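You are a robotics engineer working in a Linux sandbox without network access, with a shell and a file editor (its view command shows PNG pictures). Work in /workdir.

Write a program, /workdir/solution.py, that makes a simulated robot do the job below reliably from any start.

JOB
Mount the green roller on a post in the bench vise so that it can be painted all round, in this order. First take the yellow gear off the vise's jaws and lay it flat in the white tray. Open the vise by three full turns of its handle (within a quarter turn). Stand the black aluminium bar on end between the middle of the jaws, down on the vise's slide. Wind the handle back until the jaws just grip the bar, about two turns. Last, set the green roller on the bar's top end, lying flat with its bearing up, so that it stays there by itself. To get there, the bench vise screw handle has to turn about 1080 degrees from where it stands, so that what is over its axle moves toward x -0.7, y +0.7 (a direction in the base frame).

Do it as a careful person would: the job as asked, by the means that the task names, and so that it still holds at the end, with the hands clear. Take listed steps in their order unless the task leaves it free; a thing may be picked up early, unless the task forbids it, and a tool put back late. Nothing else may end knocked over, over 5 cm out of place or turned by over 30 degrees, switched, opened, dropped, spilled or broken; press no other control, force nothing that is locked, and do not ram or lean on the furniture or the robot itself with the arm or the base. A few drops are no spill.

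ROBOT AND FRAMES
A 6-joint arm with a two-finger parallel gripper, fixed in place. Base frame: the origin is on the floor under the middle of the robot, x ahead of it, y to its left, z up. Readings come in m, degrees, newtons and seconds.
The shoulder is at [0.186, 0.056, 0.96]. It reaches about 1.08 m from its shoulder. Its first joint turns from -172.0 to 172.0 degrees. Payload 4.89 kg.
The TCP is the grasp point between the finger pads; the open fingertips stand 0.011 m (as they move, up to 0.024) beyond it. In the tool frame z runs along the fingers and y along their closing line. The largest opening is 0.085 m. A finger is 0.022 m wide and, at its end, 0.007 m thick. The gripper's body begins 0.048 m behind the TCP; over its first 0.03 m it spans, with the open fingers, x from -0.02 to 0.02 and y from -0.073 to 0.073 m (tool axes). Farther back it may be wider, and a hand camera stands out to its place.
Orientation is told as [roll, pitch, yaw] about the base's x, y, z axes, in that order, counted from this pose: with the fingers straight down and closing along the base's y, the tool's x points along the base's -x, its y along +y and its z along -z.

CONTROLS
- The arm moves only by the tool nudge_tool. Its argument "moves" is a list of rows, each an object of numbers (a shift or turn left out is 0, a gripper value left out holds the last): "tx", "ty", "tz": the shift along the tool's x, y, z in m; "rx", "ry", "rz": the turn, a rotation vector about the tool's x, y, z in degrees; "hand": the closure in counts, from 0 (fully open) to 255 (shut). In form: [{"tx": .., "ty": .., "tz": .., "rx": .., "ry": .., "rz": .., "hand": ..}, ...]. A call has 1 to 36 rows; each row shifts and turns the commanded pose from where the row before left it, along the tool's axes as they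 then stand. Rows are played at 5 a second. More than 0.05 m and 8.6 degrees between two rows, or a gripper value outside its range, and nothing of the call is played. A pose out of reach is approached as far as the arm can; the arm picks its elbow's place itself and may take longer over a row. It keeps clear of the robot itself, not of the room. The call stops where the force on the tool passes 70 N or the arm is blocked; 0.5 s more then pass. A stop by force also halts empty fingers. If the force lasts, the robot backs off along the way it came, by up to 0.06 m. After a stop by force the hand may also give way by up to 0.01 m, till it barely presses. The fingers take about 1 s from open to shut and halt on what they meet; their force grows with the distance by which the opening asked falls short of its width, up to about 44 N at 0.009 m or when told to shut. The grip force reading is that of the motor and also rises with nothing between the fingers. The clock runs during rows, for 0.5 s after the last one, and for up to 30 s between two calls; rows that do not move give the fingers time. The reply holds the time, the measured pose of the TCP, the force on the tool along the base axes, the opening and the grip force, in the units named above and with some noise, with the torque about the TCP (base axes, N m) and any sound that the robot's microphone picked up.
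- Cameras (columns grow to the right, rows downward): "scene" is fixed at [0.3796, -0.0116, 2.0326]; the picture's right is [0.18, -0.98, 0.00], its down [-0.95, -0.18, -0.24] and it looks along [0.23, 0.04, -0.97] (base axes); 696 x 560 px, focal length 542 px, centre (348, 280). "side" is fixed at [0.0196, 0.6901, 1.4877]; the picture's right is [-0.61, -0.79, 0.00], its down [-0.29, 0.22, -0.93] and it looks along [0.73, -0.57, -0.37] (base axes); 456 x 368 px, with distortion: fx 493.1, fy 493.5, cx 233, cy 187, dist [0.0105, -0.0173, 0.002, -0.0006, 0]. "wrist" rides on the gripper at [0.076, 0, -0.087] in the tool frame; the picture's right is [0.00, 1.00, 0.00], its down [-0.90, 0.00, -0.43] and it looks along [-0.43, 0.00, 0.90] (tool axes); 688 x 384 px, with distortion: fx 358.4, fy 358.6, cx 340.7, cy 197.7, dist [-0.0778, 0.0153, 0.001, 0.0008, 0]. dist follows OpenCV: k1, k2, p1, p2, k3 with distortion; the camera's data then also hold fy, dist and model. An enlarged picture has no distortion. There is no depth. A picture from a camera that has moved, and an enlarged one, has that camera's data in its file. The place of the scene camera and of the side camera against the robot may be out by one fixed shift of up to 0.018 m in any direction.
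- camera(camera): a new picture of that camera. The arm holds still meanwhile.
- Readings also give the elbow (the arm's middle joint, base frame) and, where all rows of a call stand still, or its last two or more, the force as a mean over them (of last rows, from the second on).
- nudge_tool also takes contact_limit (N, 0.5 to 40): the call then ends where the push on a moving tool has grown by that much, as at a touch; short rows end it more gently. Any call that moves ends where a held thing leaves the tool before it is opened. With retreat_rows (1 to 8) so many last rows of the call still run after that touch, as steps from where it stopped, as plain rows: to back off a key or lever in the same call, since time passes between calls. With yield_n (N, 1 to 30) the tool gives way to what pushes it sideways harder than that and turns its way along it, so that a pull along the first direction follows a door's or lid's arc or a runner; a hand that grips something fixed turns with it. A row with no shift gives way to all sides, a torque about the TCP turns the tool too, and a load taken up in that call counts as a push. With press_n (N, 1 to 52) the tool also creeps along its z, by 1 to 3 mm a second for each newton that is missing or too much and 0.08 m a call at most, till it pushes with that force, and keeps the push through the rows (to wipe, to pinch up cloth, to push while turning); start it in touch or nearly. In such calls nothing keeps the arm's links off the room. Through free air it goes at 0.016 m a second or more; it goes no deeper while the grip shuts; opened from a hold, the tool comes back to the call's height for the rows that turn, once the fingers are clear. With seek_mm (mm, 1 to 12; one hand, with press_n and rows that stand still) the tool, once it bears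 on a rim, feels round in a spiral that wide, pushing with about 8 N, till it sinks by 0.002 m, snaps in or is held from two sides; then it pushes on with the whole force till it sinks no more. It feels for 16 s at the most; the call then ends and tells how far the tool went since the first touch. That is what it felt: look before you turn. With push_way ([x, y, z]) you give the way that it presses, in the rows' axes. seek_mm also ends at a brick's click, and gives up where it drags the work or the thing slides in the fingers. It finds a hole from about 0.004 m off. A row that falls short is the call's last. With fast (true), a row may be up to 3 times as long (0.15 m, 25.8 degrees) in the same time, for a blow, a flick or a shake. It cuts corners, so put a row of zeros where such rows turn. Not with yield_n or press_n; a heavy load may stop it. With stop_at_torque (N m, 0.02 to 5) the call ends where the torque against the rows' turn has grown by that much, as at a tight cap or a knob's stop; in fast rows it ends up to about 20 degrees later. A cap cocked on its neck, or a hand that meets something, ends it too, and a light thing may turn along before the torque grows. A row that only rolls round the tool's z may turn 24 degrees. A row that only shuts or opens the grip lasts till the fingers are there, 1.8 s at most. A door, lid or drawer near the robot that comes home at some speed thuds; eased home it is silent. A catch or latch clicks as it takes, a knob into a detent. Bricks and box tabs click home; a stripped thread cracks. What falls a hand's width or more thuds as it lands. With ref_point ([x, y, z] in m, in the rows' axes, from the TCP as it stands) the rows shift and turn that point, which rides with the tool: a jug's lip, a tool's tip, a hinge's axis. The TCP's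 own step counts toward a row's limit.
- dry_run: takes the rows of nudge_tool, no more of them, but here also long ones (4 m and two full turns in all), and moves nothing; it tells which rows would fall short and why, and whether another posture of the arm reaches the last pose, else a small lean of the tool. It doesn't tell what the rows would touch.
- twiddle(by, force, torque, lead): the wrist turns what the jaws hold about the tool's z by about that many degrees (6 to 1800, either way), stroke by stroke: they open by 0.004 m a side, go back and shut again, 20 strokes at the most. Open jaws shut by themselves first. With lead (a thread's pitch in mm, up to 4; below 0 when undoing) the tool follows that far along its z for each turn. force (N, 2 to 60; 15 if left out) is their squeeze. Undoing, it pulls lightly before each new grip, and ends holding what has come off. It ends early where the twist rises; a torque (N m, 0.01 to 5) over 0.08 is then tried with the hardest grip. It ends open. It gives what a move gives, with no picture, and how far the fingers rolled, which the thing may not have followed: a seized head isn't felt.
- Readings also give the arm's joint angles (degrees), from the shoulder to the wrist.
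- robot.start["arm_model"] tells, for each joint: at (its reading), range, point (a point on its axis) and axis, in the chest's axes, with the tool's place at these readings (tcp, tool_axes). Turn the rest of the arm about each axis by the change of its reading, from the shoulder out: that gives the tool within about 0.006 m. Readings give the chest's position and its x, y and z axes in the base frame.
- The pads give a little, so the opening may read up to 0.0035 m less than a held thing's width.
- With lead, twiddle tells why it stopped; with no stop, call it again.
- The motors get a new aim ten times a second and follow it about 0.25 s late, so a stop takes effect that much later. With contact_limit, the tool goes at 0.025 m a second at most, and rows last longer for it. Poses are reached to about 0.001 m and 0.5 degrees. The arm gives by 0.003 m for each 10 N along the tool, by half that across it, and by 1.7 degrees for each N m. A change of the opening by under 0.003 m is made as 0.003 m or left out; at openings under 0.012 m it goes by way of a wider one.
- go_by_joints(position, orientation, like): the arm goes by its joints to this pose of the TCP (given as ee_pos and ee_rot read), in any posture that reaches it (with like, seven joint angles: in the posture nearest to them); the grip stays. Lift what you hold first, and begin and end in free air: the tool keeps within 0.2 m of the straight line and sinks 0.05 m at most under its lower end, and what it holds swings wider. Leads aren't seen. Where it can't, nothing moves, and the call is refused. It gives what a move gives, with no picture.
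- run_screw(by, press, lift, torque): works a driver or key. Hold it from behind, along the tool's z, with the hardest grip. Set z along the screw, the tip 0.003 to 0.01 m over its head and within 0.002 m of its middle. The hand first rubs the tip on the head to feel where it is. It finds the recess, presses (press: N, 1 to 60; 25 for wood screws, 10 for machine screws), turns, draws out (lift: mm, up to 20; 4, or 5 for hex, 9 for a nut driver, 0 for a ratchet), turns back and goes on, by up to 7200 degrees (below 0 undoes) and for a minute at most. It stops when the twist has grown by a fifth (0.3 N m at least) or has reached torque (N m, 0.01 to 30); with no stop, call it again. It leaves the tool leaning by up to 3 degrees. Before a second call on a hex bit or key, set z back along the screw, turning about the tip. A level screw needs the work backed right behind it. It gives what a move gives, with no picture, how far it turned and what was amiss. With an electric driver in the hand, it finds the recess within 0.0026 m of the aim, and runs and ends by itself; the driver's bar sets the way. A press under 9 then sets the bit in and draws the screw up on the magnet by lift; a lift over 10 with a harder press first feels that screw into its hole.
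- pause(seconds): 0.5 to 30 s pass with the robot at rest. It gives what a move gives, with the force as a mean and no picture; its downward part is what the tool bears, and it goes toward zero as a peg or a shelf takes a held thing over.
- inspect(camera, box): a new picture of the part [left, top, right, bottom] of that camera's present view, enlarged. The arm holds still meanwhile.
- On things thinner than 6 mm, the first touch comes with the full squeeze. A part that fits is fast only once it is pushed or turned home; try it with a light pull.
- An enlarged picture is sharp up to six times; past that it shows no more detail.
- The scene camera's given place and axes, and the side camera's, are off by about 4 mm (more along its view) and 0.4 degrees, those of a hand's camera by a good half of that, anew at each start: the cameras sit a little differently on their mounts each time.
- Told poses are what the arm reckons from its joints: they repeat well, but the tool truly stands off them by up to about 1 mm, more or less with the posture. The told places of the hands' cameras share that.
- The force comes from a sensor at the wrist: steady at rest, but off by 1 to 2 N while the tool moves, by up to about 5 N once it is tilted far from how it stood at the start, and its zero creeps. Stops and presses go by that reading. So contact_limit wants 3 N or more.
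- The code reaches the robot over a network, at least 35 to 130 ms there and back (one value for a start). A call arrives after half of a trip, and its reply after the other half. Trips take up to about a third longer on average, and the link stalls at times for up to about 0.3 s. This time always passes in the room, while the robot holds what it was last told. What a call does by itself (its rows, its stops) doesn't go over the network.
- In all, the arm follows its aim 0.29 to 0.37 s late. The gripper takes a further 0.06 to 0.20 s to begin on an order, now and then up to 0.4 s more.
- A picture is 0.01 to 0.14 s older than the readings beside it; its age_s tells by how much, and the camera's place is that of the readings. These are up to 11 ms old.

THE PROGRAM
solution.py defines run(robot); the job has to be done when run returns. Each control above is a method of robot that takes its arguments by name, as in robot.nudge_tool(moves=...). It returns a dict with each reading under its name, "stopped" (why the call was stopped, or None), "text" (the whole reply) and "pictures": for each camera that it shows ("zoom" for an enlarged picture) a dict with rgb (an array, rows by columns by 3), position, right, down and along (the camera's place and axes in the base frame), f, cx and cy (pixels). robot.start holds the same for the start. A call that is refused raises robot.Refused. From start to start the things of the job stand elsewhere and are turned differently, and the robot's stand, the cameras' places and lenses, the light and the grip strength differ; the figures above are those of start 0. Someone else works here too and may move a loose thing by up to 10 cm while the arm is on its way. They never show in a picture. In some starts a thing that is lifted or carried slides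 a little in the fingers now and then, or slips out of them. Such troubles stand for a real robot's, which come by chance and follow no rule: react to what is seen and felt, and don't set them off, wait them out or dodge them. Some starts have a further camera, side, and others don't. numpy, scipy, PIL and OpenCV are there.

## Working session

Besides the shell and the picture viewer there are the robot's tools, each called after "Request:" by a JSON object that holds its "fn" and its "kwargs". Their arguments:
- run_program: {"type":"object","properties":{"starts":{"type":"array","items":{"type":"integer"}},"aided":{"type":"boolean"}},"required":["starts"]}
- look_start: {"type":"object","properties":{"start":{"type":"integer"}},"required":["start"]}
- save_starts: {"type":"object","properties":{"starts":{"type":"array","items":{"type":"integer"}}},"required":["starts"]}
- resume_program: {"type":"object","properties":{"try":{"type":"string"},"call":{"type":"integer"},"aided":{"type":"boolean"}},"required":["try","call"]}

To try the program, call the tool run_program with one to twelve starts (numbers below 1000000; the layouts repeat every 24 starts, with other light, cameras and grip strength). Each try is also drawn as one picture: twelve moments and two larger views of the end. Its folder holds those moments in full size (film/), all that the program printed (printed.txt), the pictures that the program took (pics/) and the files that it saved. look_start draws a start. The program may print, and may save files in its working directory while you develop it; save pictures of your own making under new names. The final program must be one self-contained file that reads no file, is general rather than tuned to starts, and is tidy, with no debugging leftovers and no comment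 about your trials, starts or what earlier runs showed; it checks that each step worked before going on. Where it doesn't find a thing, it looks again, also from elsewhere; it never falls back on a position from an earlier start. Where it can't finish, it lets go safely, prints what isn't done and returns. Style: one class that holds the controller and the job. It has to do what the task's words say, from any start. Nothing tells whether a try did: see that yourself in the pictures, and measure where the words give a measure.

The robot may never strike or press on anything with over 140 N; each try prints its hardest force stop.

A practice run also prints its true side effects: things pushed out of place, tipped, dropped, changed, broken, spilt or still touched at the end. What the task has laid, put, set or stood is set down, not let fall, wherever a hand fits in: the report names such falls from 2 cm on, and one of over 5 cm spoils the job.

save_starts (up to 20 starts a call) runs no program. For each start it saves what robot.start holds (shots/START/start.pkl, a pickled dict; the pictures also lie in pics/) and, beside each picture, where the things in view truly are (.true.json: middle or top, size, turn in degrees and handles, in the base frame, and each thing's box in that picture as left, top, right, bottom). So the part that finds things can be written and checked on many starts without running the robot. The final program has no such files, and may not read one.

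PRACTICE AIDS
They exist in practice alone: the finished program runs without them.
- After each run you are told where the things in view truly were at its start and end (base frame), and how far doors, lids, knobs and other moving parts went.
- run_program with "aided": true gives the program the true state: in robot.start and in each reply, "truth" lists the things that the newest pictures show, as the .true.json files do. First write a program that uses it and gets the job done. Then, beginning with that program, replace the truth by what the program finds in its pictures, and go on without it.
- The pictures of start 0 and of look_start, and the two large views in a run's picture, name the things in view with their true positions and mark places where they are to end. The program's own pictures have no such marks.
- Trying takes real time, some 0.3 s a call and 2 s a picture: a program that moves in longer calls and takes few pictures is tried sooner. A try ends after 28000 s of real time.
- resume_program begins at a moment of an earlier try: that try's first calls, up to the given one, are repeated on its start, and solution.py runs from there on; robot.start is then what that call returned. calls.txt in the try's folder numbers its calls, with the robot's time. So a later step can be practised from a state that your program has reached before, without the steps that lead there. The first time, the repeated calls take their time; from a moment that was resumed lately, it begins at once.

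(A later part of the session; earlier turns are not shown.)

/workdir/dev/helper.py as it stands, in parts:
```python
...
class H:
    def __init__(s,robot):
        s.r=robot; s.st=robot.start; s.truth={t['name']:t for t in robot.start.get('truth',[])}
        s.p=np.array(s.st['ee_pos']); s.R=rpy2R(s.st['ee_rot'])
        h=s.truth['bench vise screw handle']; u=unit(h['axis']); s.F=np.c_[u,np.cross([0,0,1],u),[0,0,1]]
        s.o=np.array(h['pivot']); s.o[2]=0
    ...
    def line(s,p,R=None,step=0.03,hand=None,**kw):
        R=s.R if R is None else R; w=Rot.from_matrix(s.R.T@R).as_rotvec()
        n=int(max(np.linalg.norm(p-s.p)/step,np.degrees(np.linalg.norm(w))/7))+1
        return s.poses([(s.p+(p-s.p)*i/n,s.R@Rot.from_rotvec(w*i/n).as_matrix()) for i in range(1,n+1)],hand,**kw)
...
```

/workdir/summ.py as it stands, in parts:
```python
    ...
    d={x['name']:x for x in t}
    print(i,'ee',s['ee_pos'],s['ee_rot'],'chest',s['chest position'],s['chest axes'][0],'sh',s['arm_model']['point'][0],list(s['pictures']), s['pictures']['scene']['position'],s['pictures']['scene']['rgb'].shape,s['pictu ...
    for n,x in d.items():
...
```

```bash
cd /workdir; ls runs/003_start9 runs/003_start9/pics; cat runs/003_start9/calls.txt | head -20; cat runs/003_start9/pics/002_zoom.json 2>/dev/null; python3 -c "
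from PIL import Image
import glob
f=sorted(glob.glob('runs/003_start9/pics/*wrist.png'))[-10:]
W=Image.new('RGB',(3*688,4*384))
for j,x in enumerate(f): W.paste(Image.open(x),((j%3)*688,(j//3)*384))
W.save('v/a.png')
f=sorted(glob.glob('runs/003_start9/pics/*zoom.png'))[-10:]
print(Image.open(f[0]).size)
"
```

```text
runs/003_start9:
calls.txt
film
film.png
pics
printed.txt
solution.py

runs/003_start9/pics:
000_scene.json
000_scene.png
000_side.json
000_side.png
000_wrist.json
000_wrist.png
002_wrist.json
002_wrist.png
003_zoom.json
003_zoom.png
006_wrist.json
006_wrist.png
007_zoom.json
007_zoom.png
009_wrist.json
009_wrist.png
010_zoom.json
010_zoom.png
012_wrist.json
012_wrist.png
013_zoom.json
013_zoom.png
016_wrist.json
016_wrist.png
017_zoom.json
017_zoom.png
019_wrist.json
019_wrist.png
020_zoom.json
020_zoom.png
023_wrist.json
023_wrist.png
024_zoom.json
024_zoom.png
026_wrist.json
026_wrist.png
027_zoom.json
027_zoom.png
029_wrist.json
029_wrist.png
030_zoom.json
030_zoom.png
033_wrist.json
033_wrist.png
034_zoom.json
034_zoom.png
1 3.0 s nudge_tool
2 3.1 s camera
3 3.3 s inspect
4 5.0 s nudge_tool
5 5.2 s camera
6 5.3 s inspect
7 6.6 s nudge_tool
8 6.8 s camera
9 6.9 s inspect
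10 9.1 s nudge_tool
11 9.2 s camera
12 9.3 s inspect
13 11.3 s nudge_tool
14 11.4 s camera
15 11.6 s inspect
16 13.7 s nudge_tool
17 13.8 s camera
18 14.1 s inspect
19 16.5 s nudge_tool
20 16.6 s camera
(688, 382)
```

View /workdir/v/a.png

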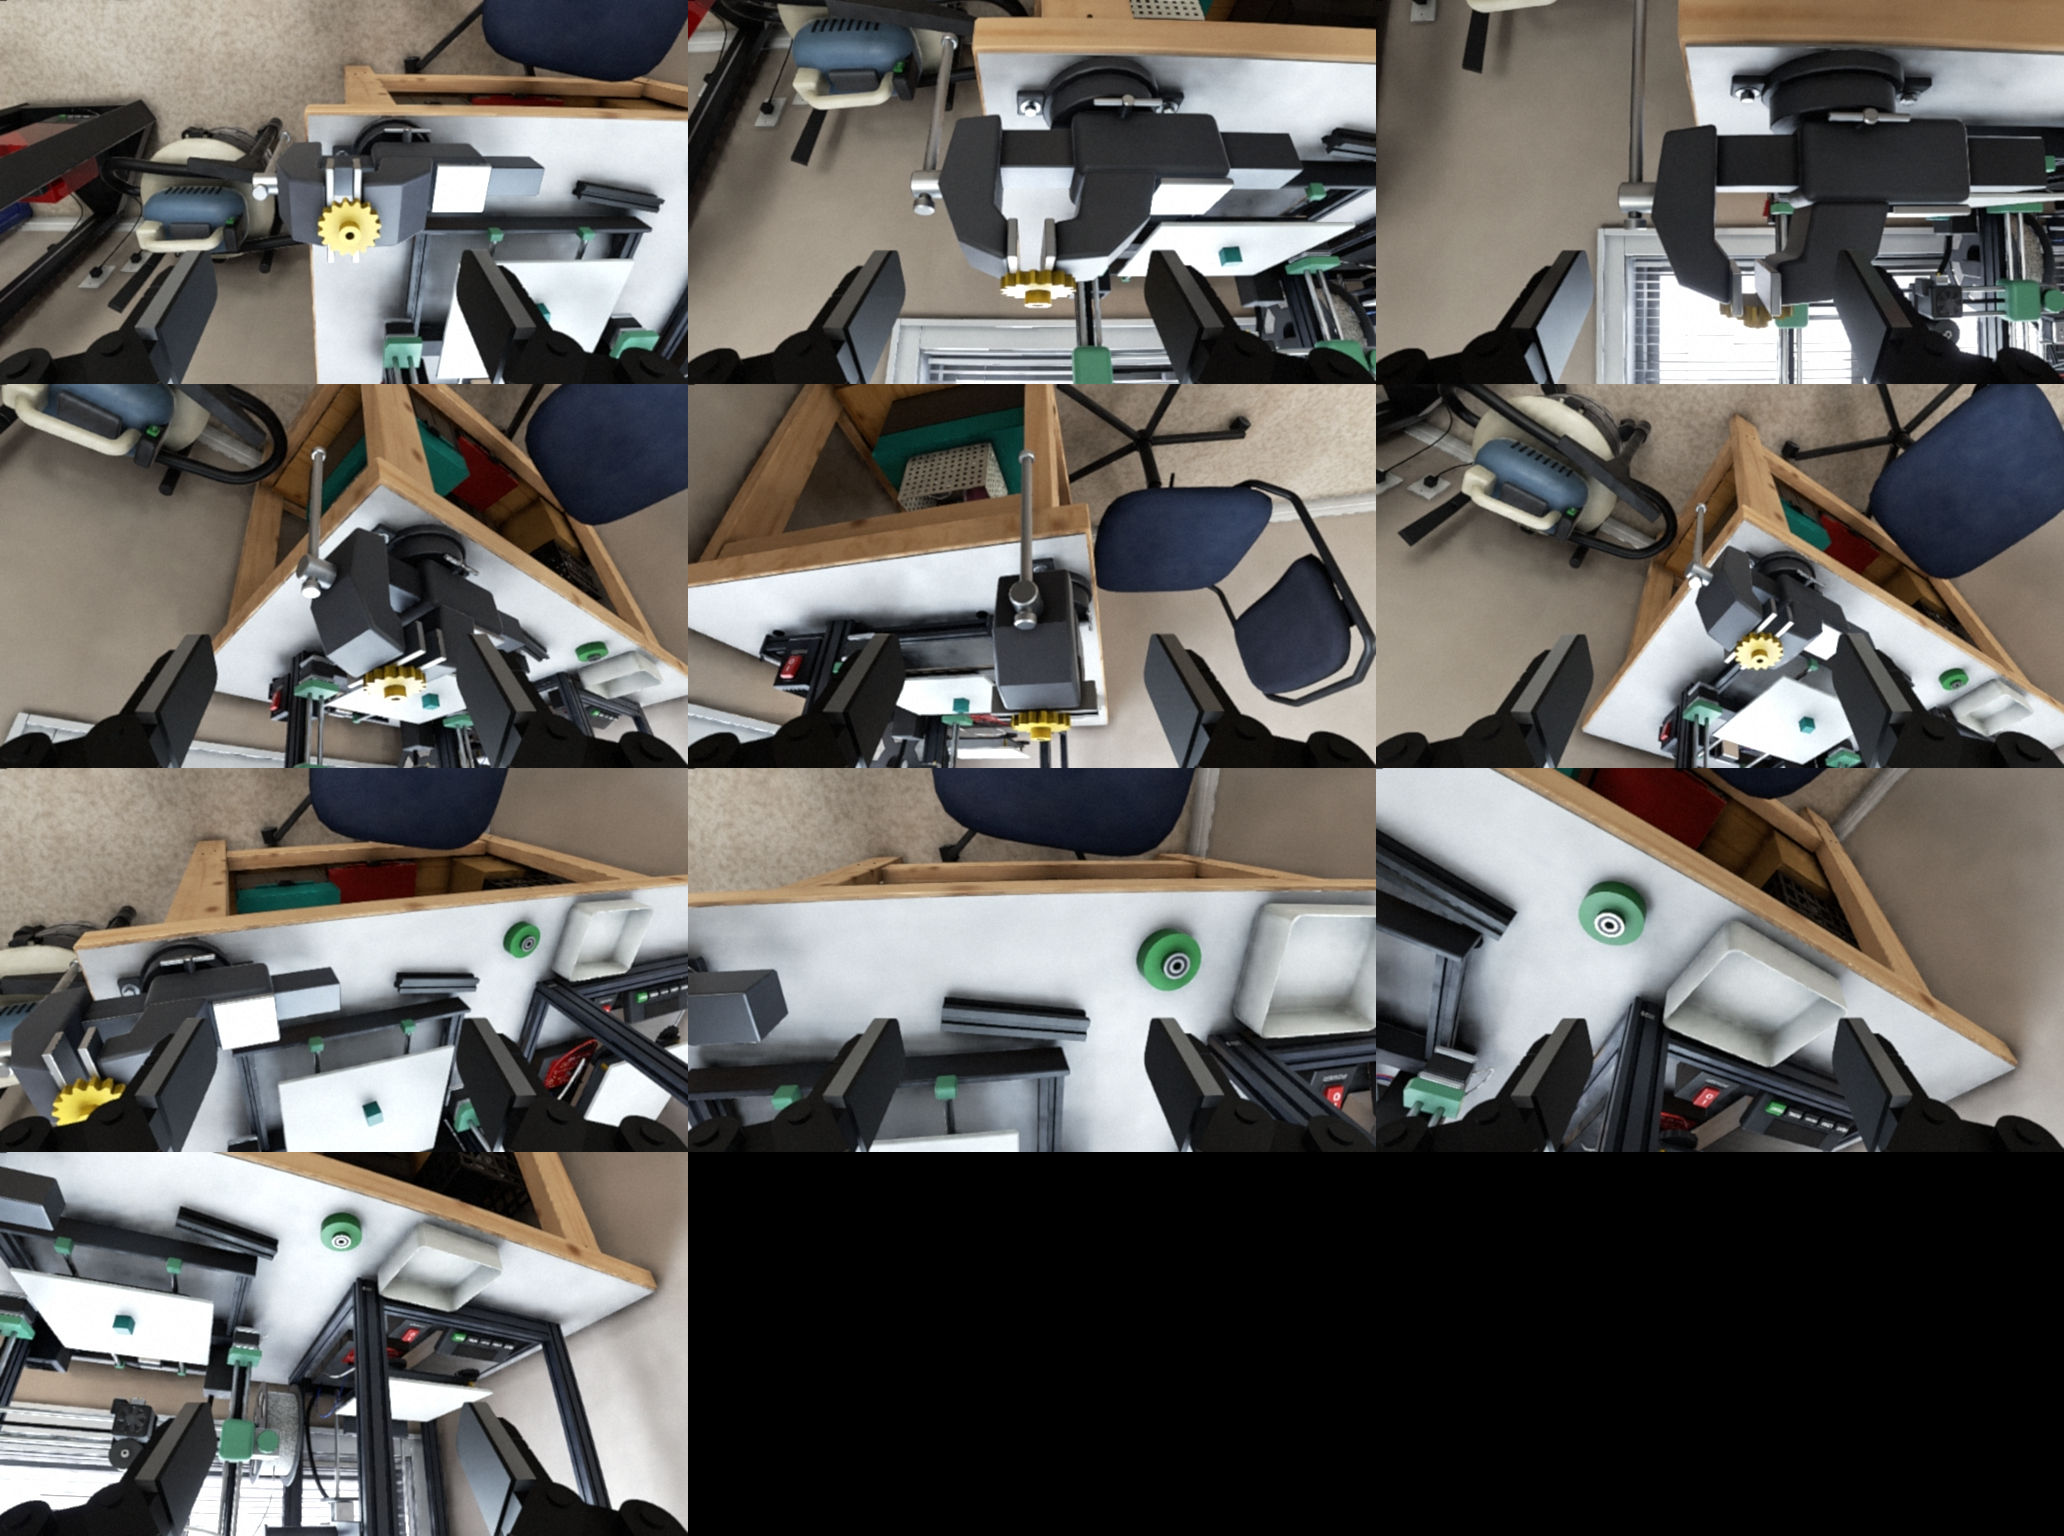

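```bash
cd /workdir; cat > dev/vis.py <<'E'
import numpy as np, cv2, json, glob
from PIL import Image
def load(path):
    c=json.load(open(path.replace('.png','.json'))); c={k:(np.array(v) if isinstance(v,list) else v) for k,v in c.items()}
    c['rgb']=np.array(Image.open(path).convert('RGB')); return c
def project(c,P):
    d=np.asarray(P,float)-c['position']; z=d@c['along']; x=(d@c['right'])/z; y=(d@c['down'])/z
    if 'dist' in c:
        k1,k2,p1,p2,k3=c['dist']; r=x*x+y*y; g=1+r*(k1+r*(k2+r*k3))
        x,y=x*g+2*p1*x*y+p2*(r+2*x*x), y*g+p1*(r+2*y*y)+2*p2*x*y
    return np.stack([c['cx']+c['f']*x,c['cy']+c.get('fy',c['f'])*y],-1)
def frame(start):
    t=json.load(open(f'/workdir/shots/{start%24}/pics/000_scene.true.json'))['things']; d={x['name']:x for x in t}
    h=d['bench vise screw handle']; u=np.array(h['axis'],float);u/=np.linalg.norm(u); F=np.c_[u,np.cross([0,0,1],u),[0,0,1]]
    o=np.array(h['pivot']);o[2]=0; return o,F
def ortho(c,o,F,ax,val,ra,rb,res=0.0004,grid=0.01):
    a=np.arange(ra[0],ra[1],res); b=np.arange(rb[1],rb[0],-res); A,B=np.meshgrid(a,b); P=np.zeros(A.shape+(3,))
    oth=[i for i in range(3) if i!=ax]; P[...,ax]=val; P[...,oth[0]]=A; P[...,oth[1]]=B
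    uv=project(c,o+P@F.T).astype(np.float32); im=cv2.remap(c['rgb'],uv[...,0]-0.0,uv[...,1]-0.0,cv2.INTER_CUBIC)
    im=(255*(im/255.)**0.6).astype(np.uint8); ov=im.copy()
    if grid:
        for x in np.arange(np.ceil(ra[0]/grid),ra[1]/grid):
            X=int(round((x*grid-ra[0])/res)); cv2.line(ov,(X,0),(X,im.shape[0]),(255,0,0) if x%5==0 else (0,160,255),1)
            if x%2==0: cv2.putText(im,str(int(round(x*grid*1000))),(X-12,12),0,0.38,(255,0,255),1)
        for y in np.arange(np.ceil(rb[0]/grid),rb[1]/grid):
            Y=int(round((rb[1]-y*grid)/res)); cv2.line(ov,(0,Y),(im.shape[1],Y),(255,0,0) if y%5==0 else (0,160,255),1)
            if y%2==0: cv2.putText(im,str(int(round(y*grid*1000))),(2,Y+4),0,0.38,(255,0,255),1)
        im=cv2.addWeighted(im,0.7,ov,0.3,0)
    return im
E
python3 -c "
import sys; sys.path.insert(0,'dev')
from vis import *
o,F=frame(9)
p='runs/003_start9/pics/'
print(open(p+'003_zoom.json').read())
a=ortho(load(p+'009_wrist.png'),o,F,1,0,(-0.31,0.04),(0.81,1.08),0.0003)
Image.fromarray(a).save('v/a.png')
a=ortho(load(p+'003_zoom.png'),o,F,2,1.042,(-0.2,0.04),(-0.07,0.07),0.0002)
Image.fromarray(a).save('v/b.png')
"
```

```text
{"position": [0.4278, -0.3428, 1.3002], "right": [0.7048, 0.7095, 0.0004], "down": [0.6359, -0.6319, 0.4432], "along": [0.3147, -0.3121, -0.8964], "f": 749.8, "cx": 337.0, "cy": 203.5, "age_s": 0.041}
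```

View /workdir/v/a.png

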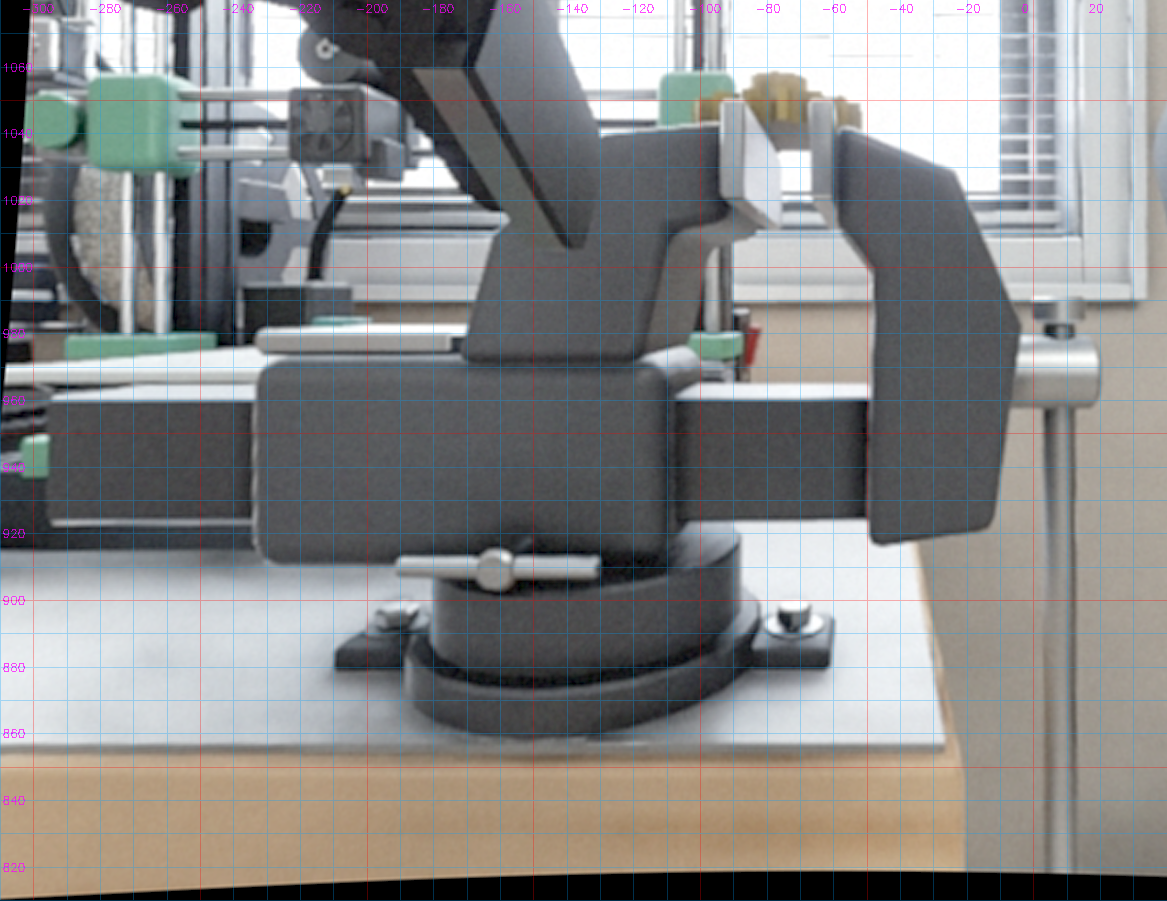

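View /workdir/v/b.png

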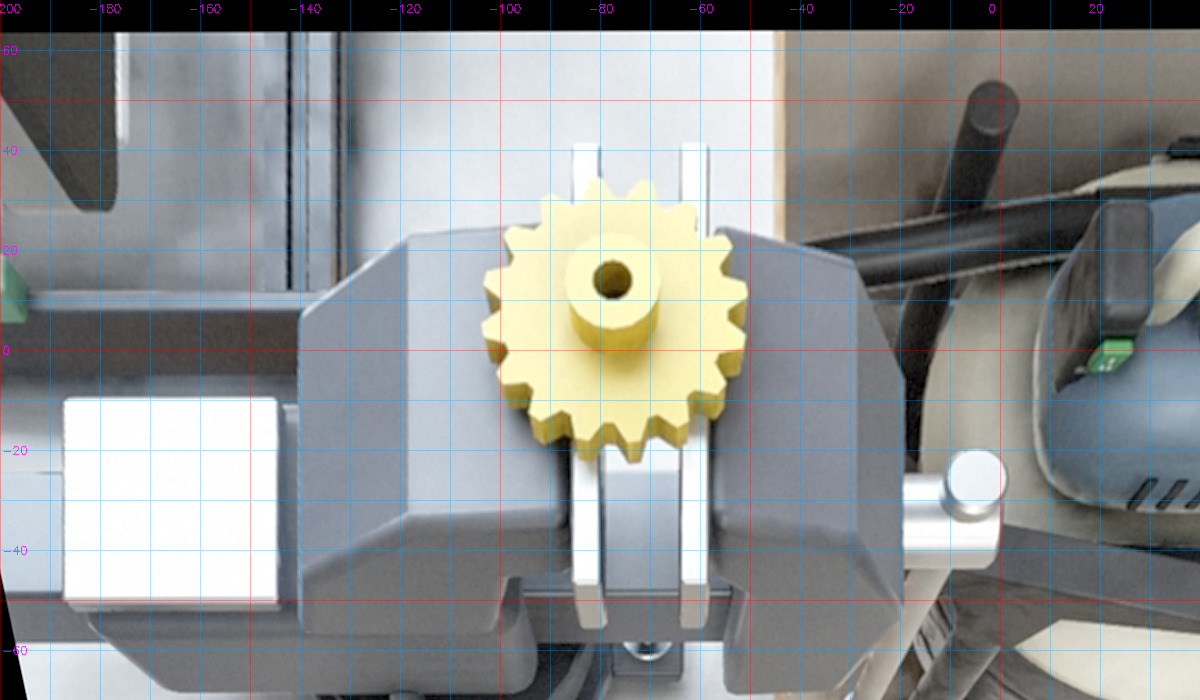

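```bash
cd /workdir; python3 -c "
import sys; sys.path.insert(0,'dev')
from vis import *
ims=[]
for i in range(24):
    o,F=frame(i)
    ims.append(ortho(load(f'shots/{i}/pics/000_scene.png'),o,F,2,0.885,(-1.0,0.3),(-0.25,0.45),0.0028,grid=0))
W=np.vstack([np.hstack(ims[k*4:k*4+4]) for k in range(6)])
Image.fromarray(W).save('v/a.png')
o,F=frame(9)
p='runs/003_start9/pics/'
a=ortho(load(p+'026_wrist.png'),o,F,2,0.885,(-0.8,-0.25),(-0.11,0.15),0.0004)
b=ortho(load(p+'029_wrist.png'),o,F,2,0.885,(-1.05,-0.5),(-0.11,0.15),0.0004)
Image.fromarray(np.vstack([a[:,:1374],b[:,:1374]])).save('v/b.png')
"
```

```text
(no output)
```

View /workdir/v/a.png

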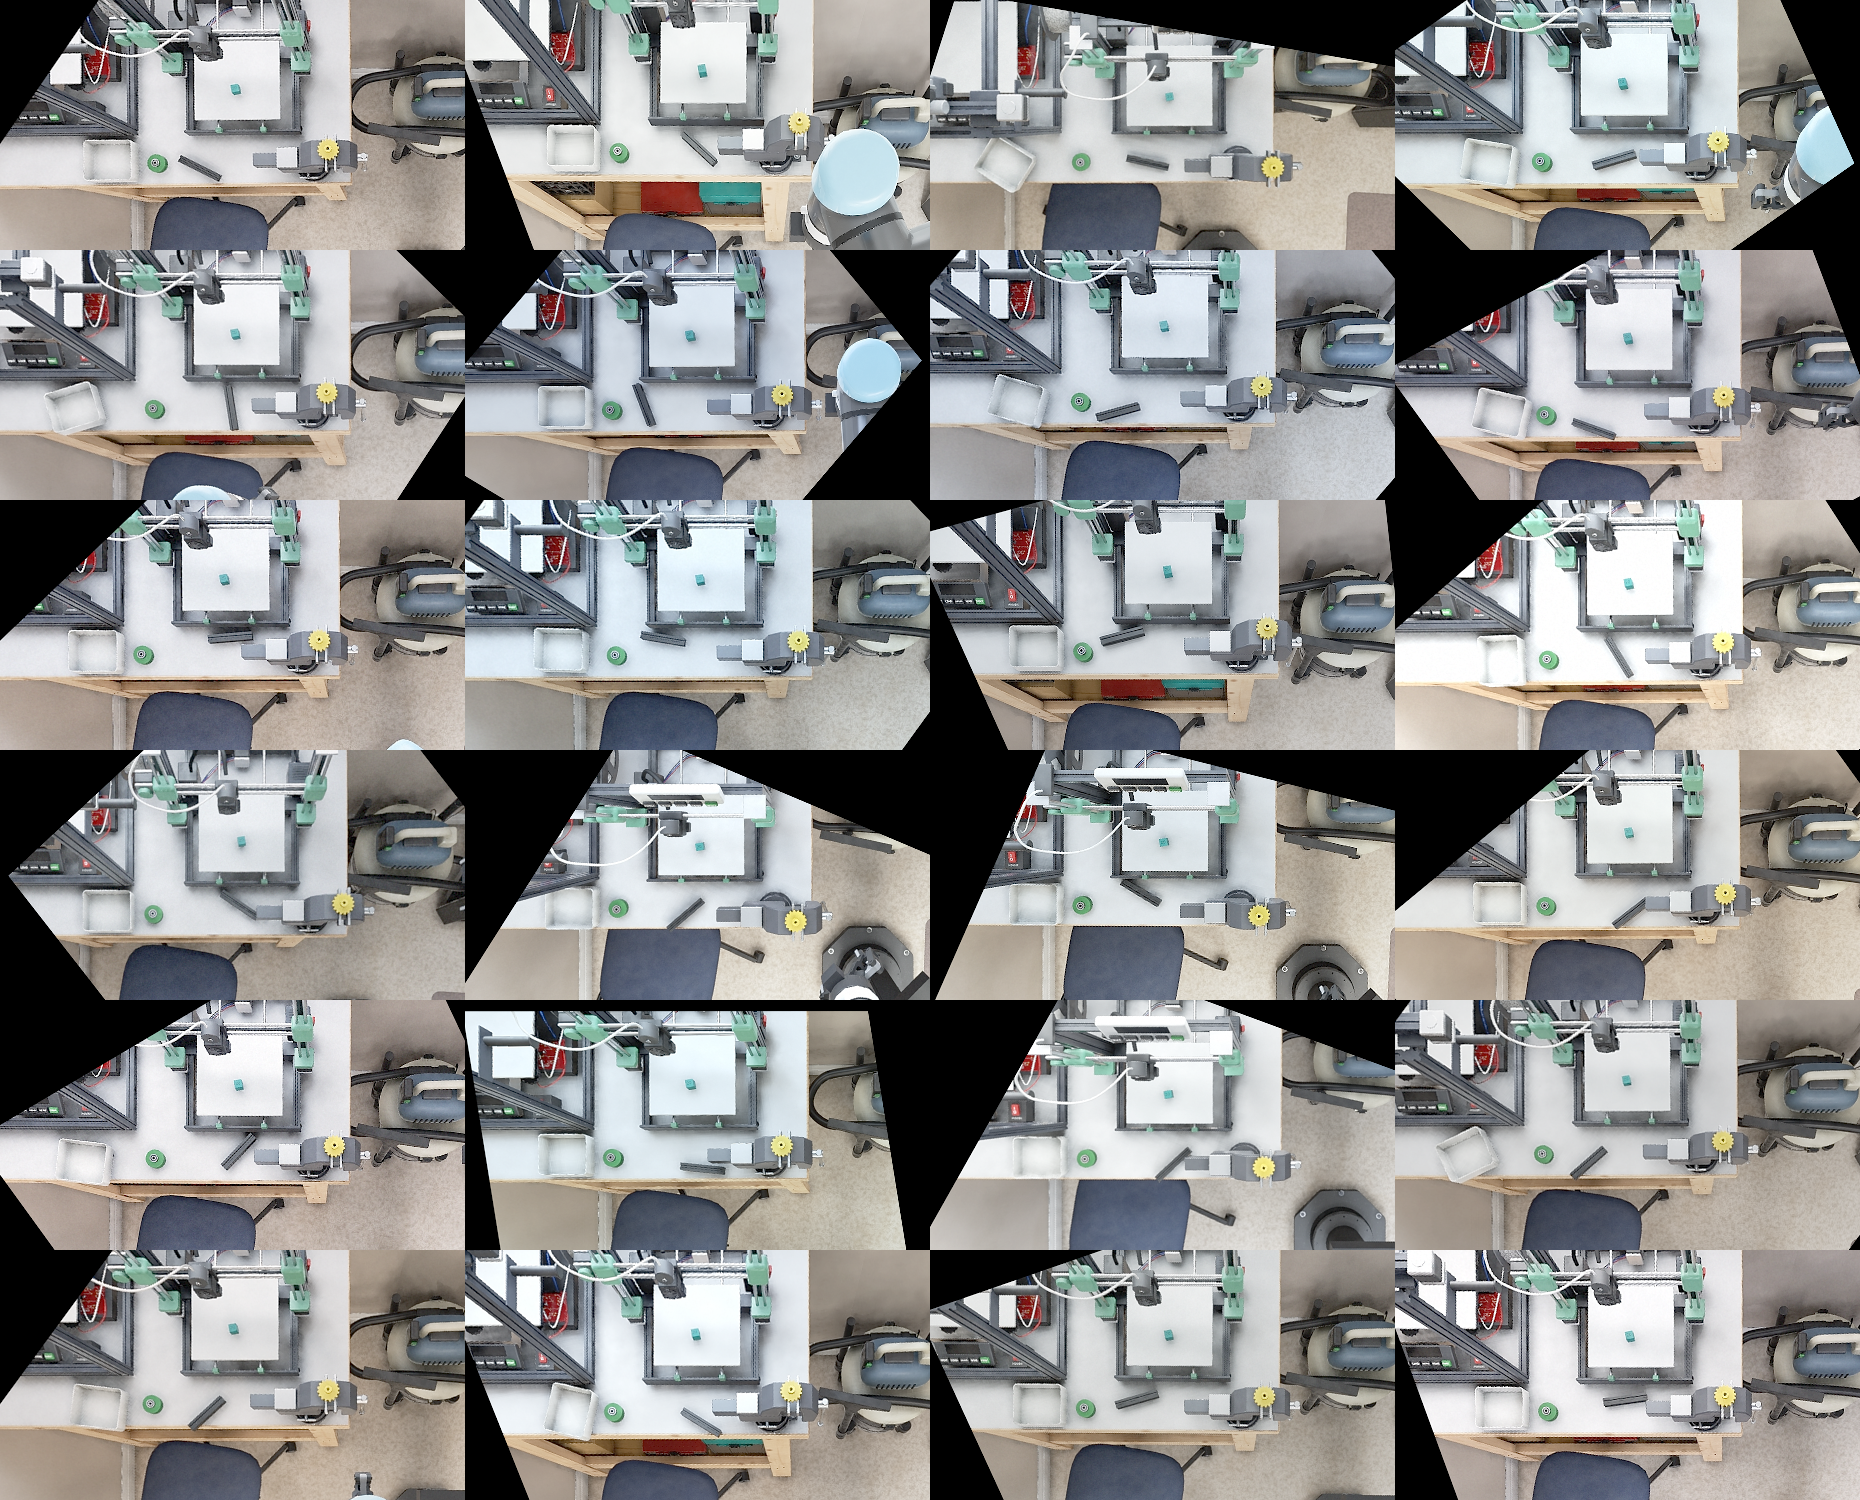

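View /workdir/v/b.png

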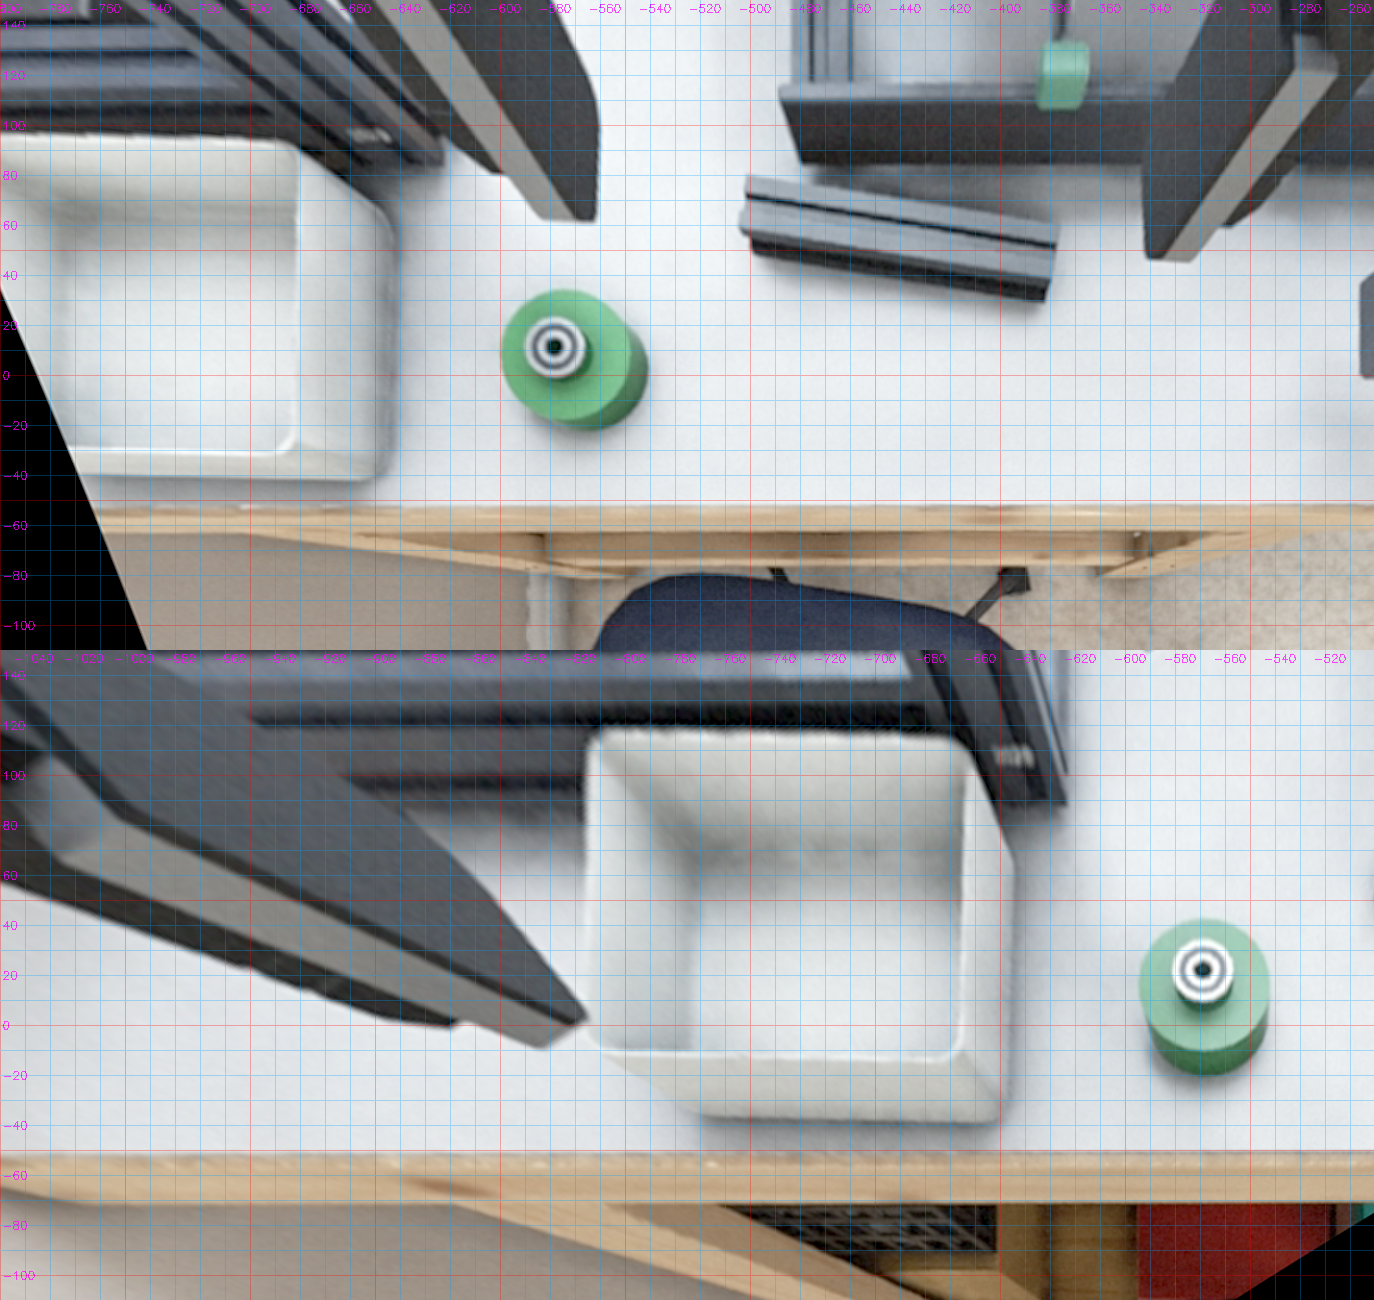

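```bash
cd /workdir; cat > dev/ov.py <<'E'
import sys; sys.path.insert(0,'dev')
from vis import *
import itertools
BOX={
'bench':((-1.17,-0.053,0.0),(-0.025,0.70,0.885)),
'vbase':((-0.205,-0.052,0.885),(-0.06,0.052,0.925)),
'vbody':((-0.212,-0.03,0.92),(-0.10,0.03,0.982)),
'vtail':((-0.283,-0.017,0.928),(-0.05,0.017,0.966)),
'vfix':((-0.16,-0.03,0.97),(-0.085,0.03,1.042)),
'vplates':((-0.085,-0.044,1.018),(-0.059,0.044,1.042)),
'vmov':((-0.059,-0.03,0.92),(-0.009,0.03,1.042)),
'pbase':((-0.48,0.08,0.885),(-0.16,0.55,0.94)),
'pbed':((-0.44,0.125,0.94),(-0.2,0.37,0.98)),
'pgantry':((-0.56,0.25,0.885),(-0.08,0.42,1.36)),
'tall':((-1.08,0.085,0.885),(-0.625,0.55,1.45)),
'chair':((-0.72,-0.68,0.0),(-0.25,-0.52,0.9)),
'vac':((0.0,-0.1,0),(0.6,0.5,0.65)),
}
def draw(c,o,F,k=1):
    im=cv2.resize(c['rgb'],None,fx=k,fy=k,interpolation=cv2.INTER_CUBIC); im=(255*(im/255.)**0.7).astype(np.uint8)
    for n,(a,b) in BOX.items():
        C=np.array(list(itertools.product(*zip(a,b))))
        for i in range(8):
            for j in (1,2,4):
                if i&j: continue
                P=o+np.linspace(C[i],C[i|j],30)@F.T
                d=P-c['position']; z=d@c['along']; ok=(z>0.03)&(np.linalg.norm(d,axis=1)<1.7*z)
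                if ok.sum()>1: cv2.polylines(im,[(project(c,P[ok])*k*8).astype(np.int32)],False,(255,0,0),1,cv2.LINE_AA,3)
    return im
if __name__=='__main__':
    ims=[draw(load(f'shots/{i}/pics/000_side.png'),*frame(i),2) for i in (1,7,9,13)]
    Image.fromarray(np.vstack([np.hstack(ims[:2]),np.hstack(ims[2:])])).save('v/a.png')
    ims=[draw(load(f'shots/{i}/pics/000_scene.png'),*frame(i),1.3) for i in (0,2,13,17)]
    Image.fromarray(np.vstack([np.hstack(ims[:2]),np.hstack(ims[2:])])).save('v/b.png')
    ims=[draw(load(f'runs/003_start9/pics/{i:03d}_wrist.png'),*frame(9),1.4) for i in (2,6,9,12,16,23)]
    Image.fromarray(np.vstack([np.hstack(ims[:2]),np.hstack(ims[2:4]),np.hstack(ims[4:])])).save('v/c.png')
E
python3 dev/ov.py
```

```text
(no output)
```

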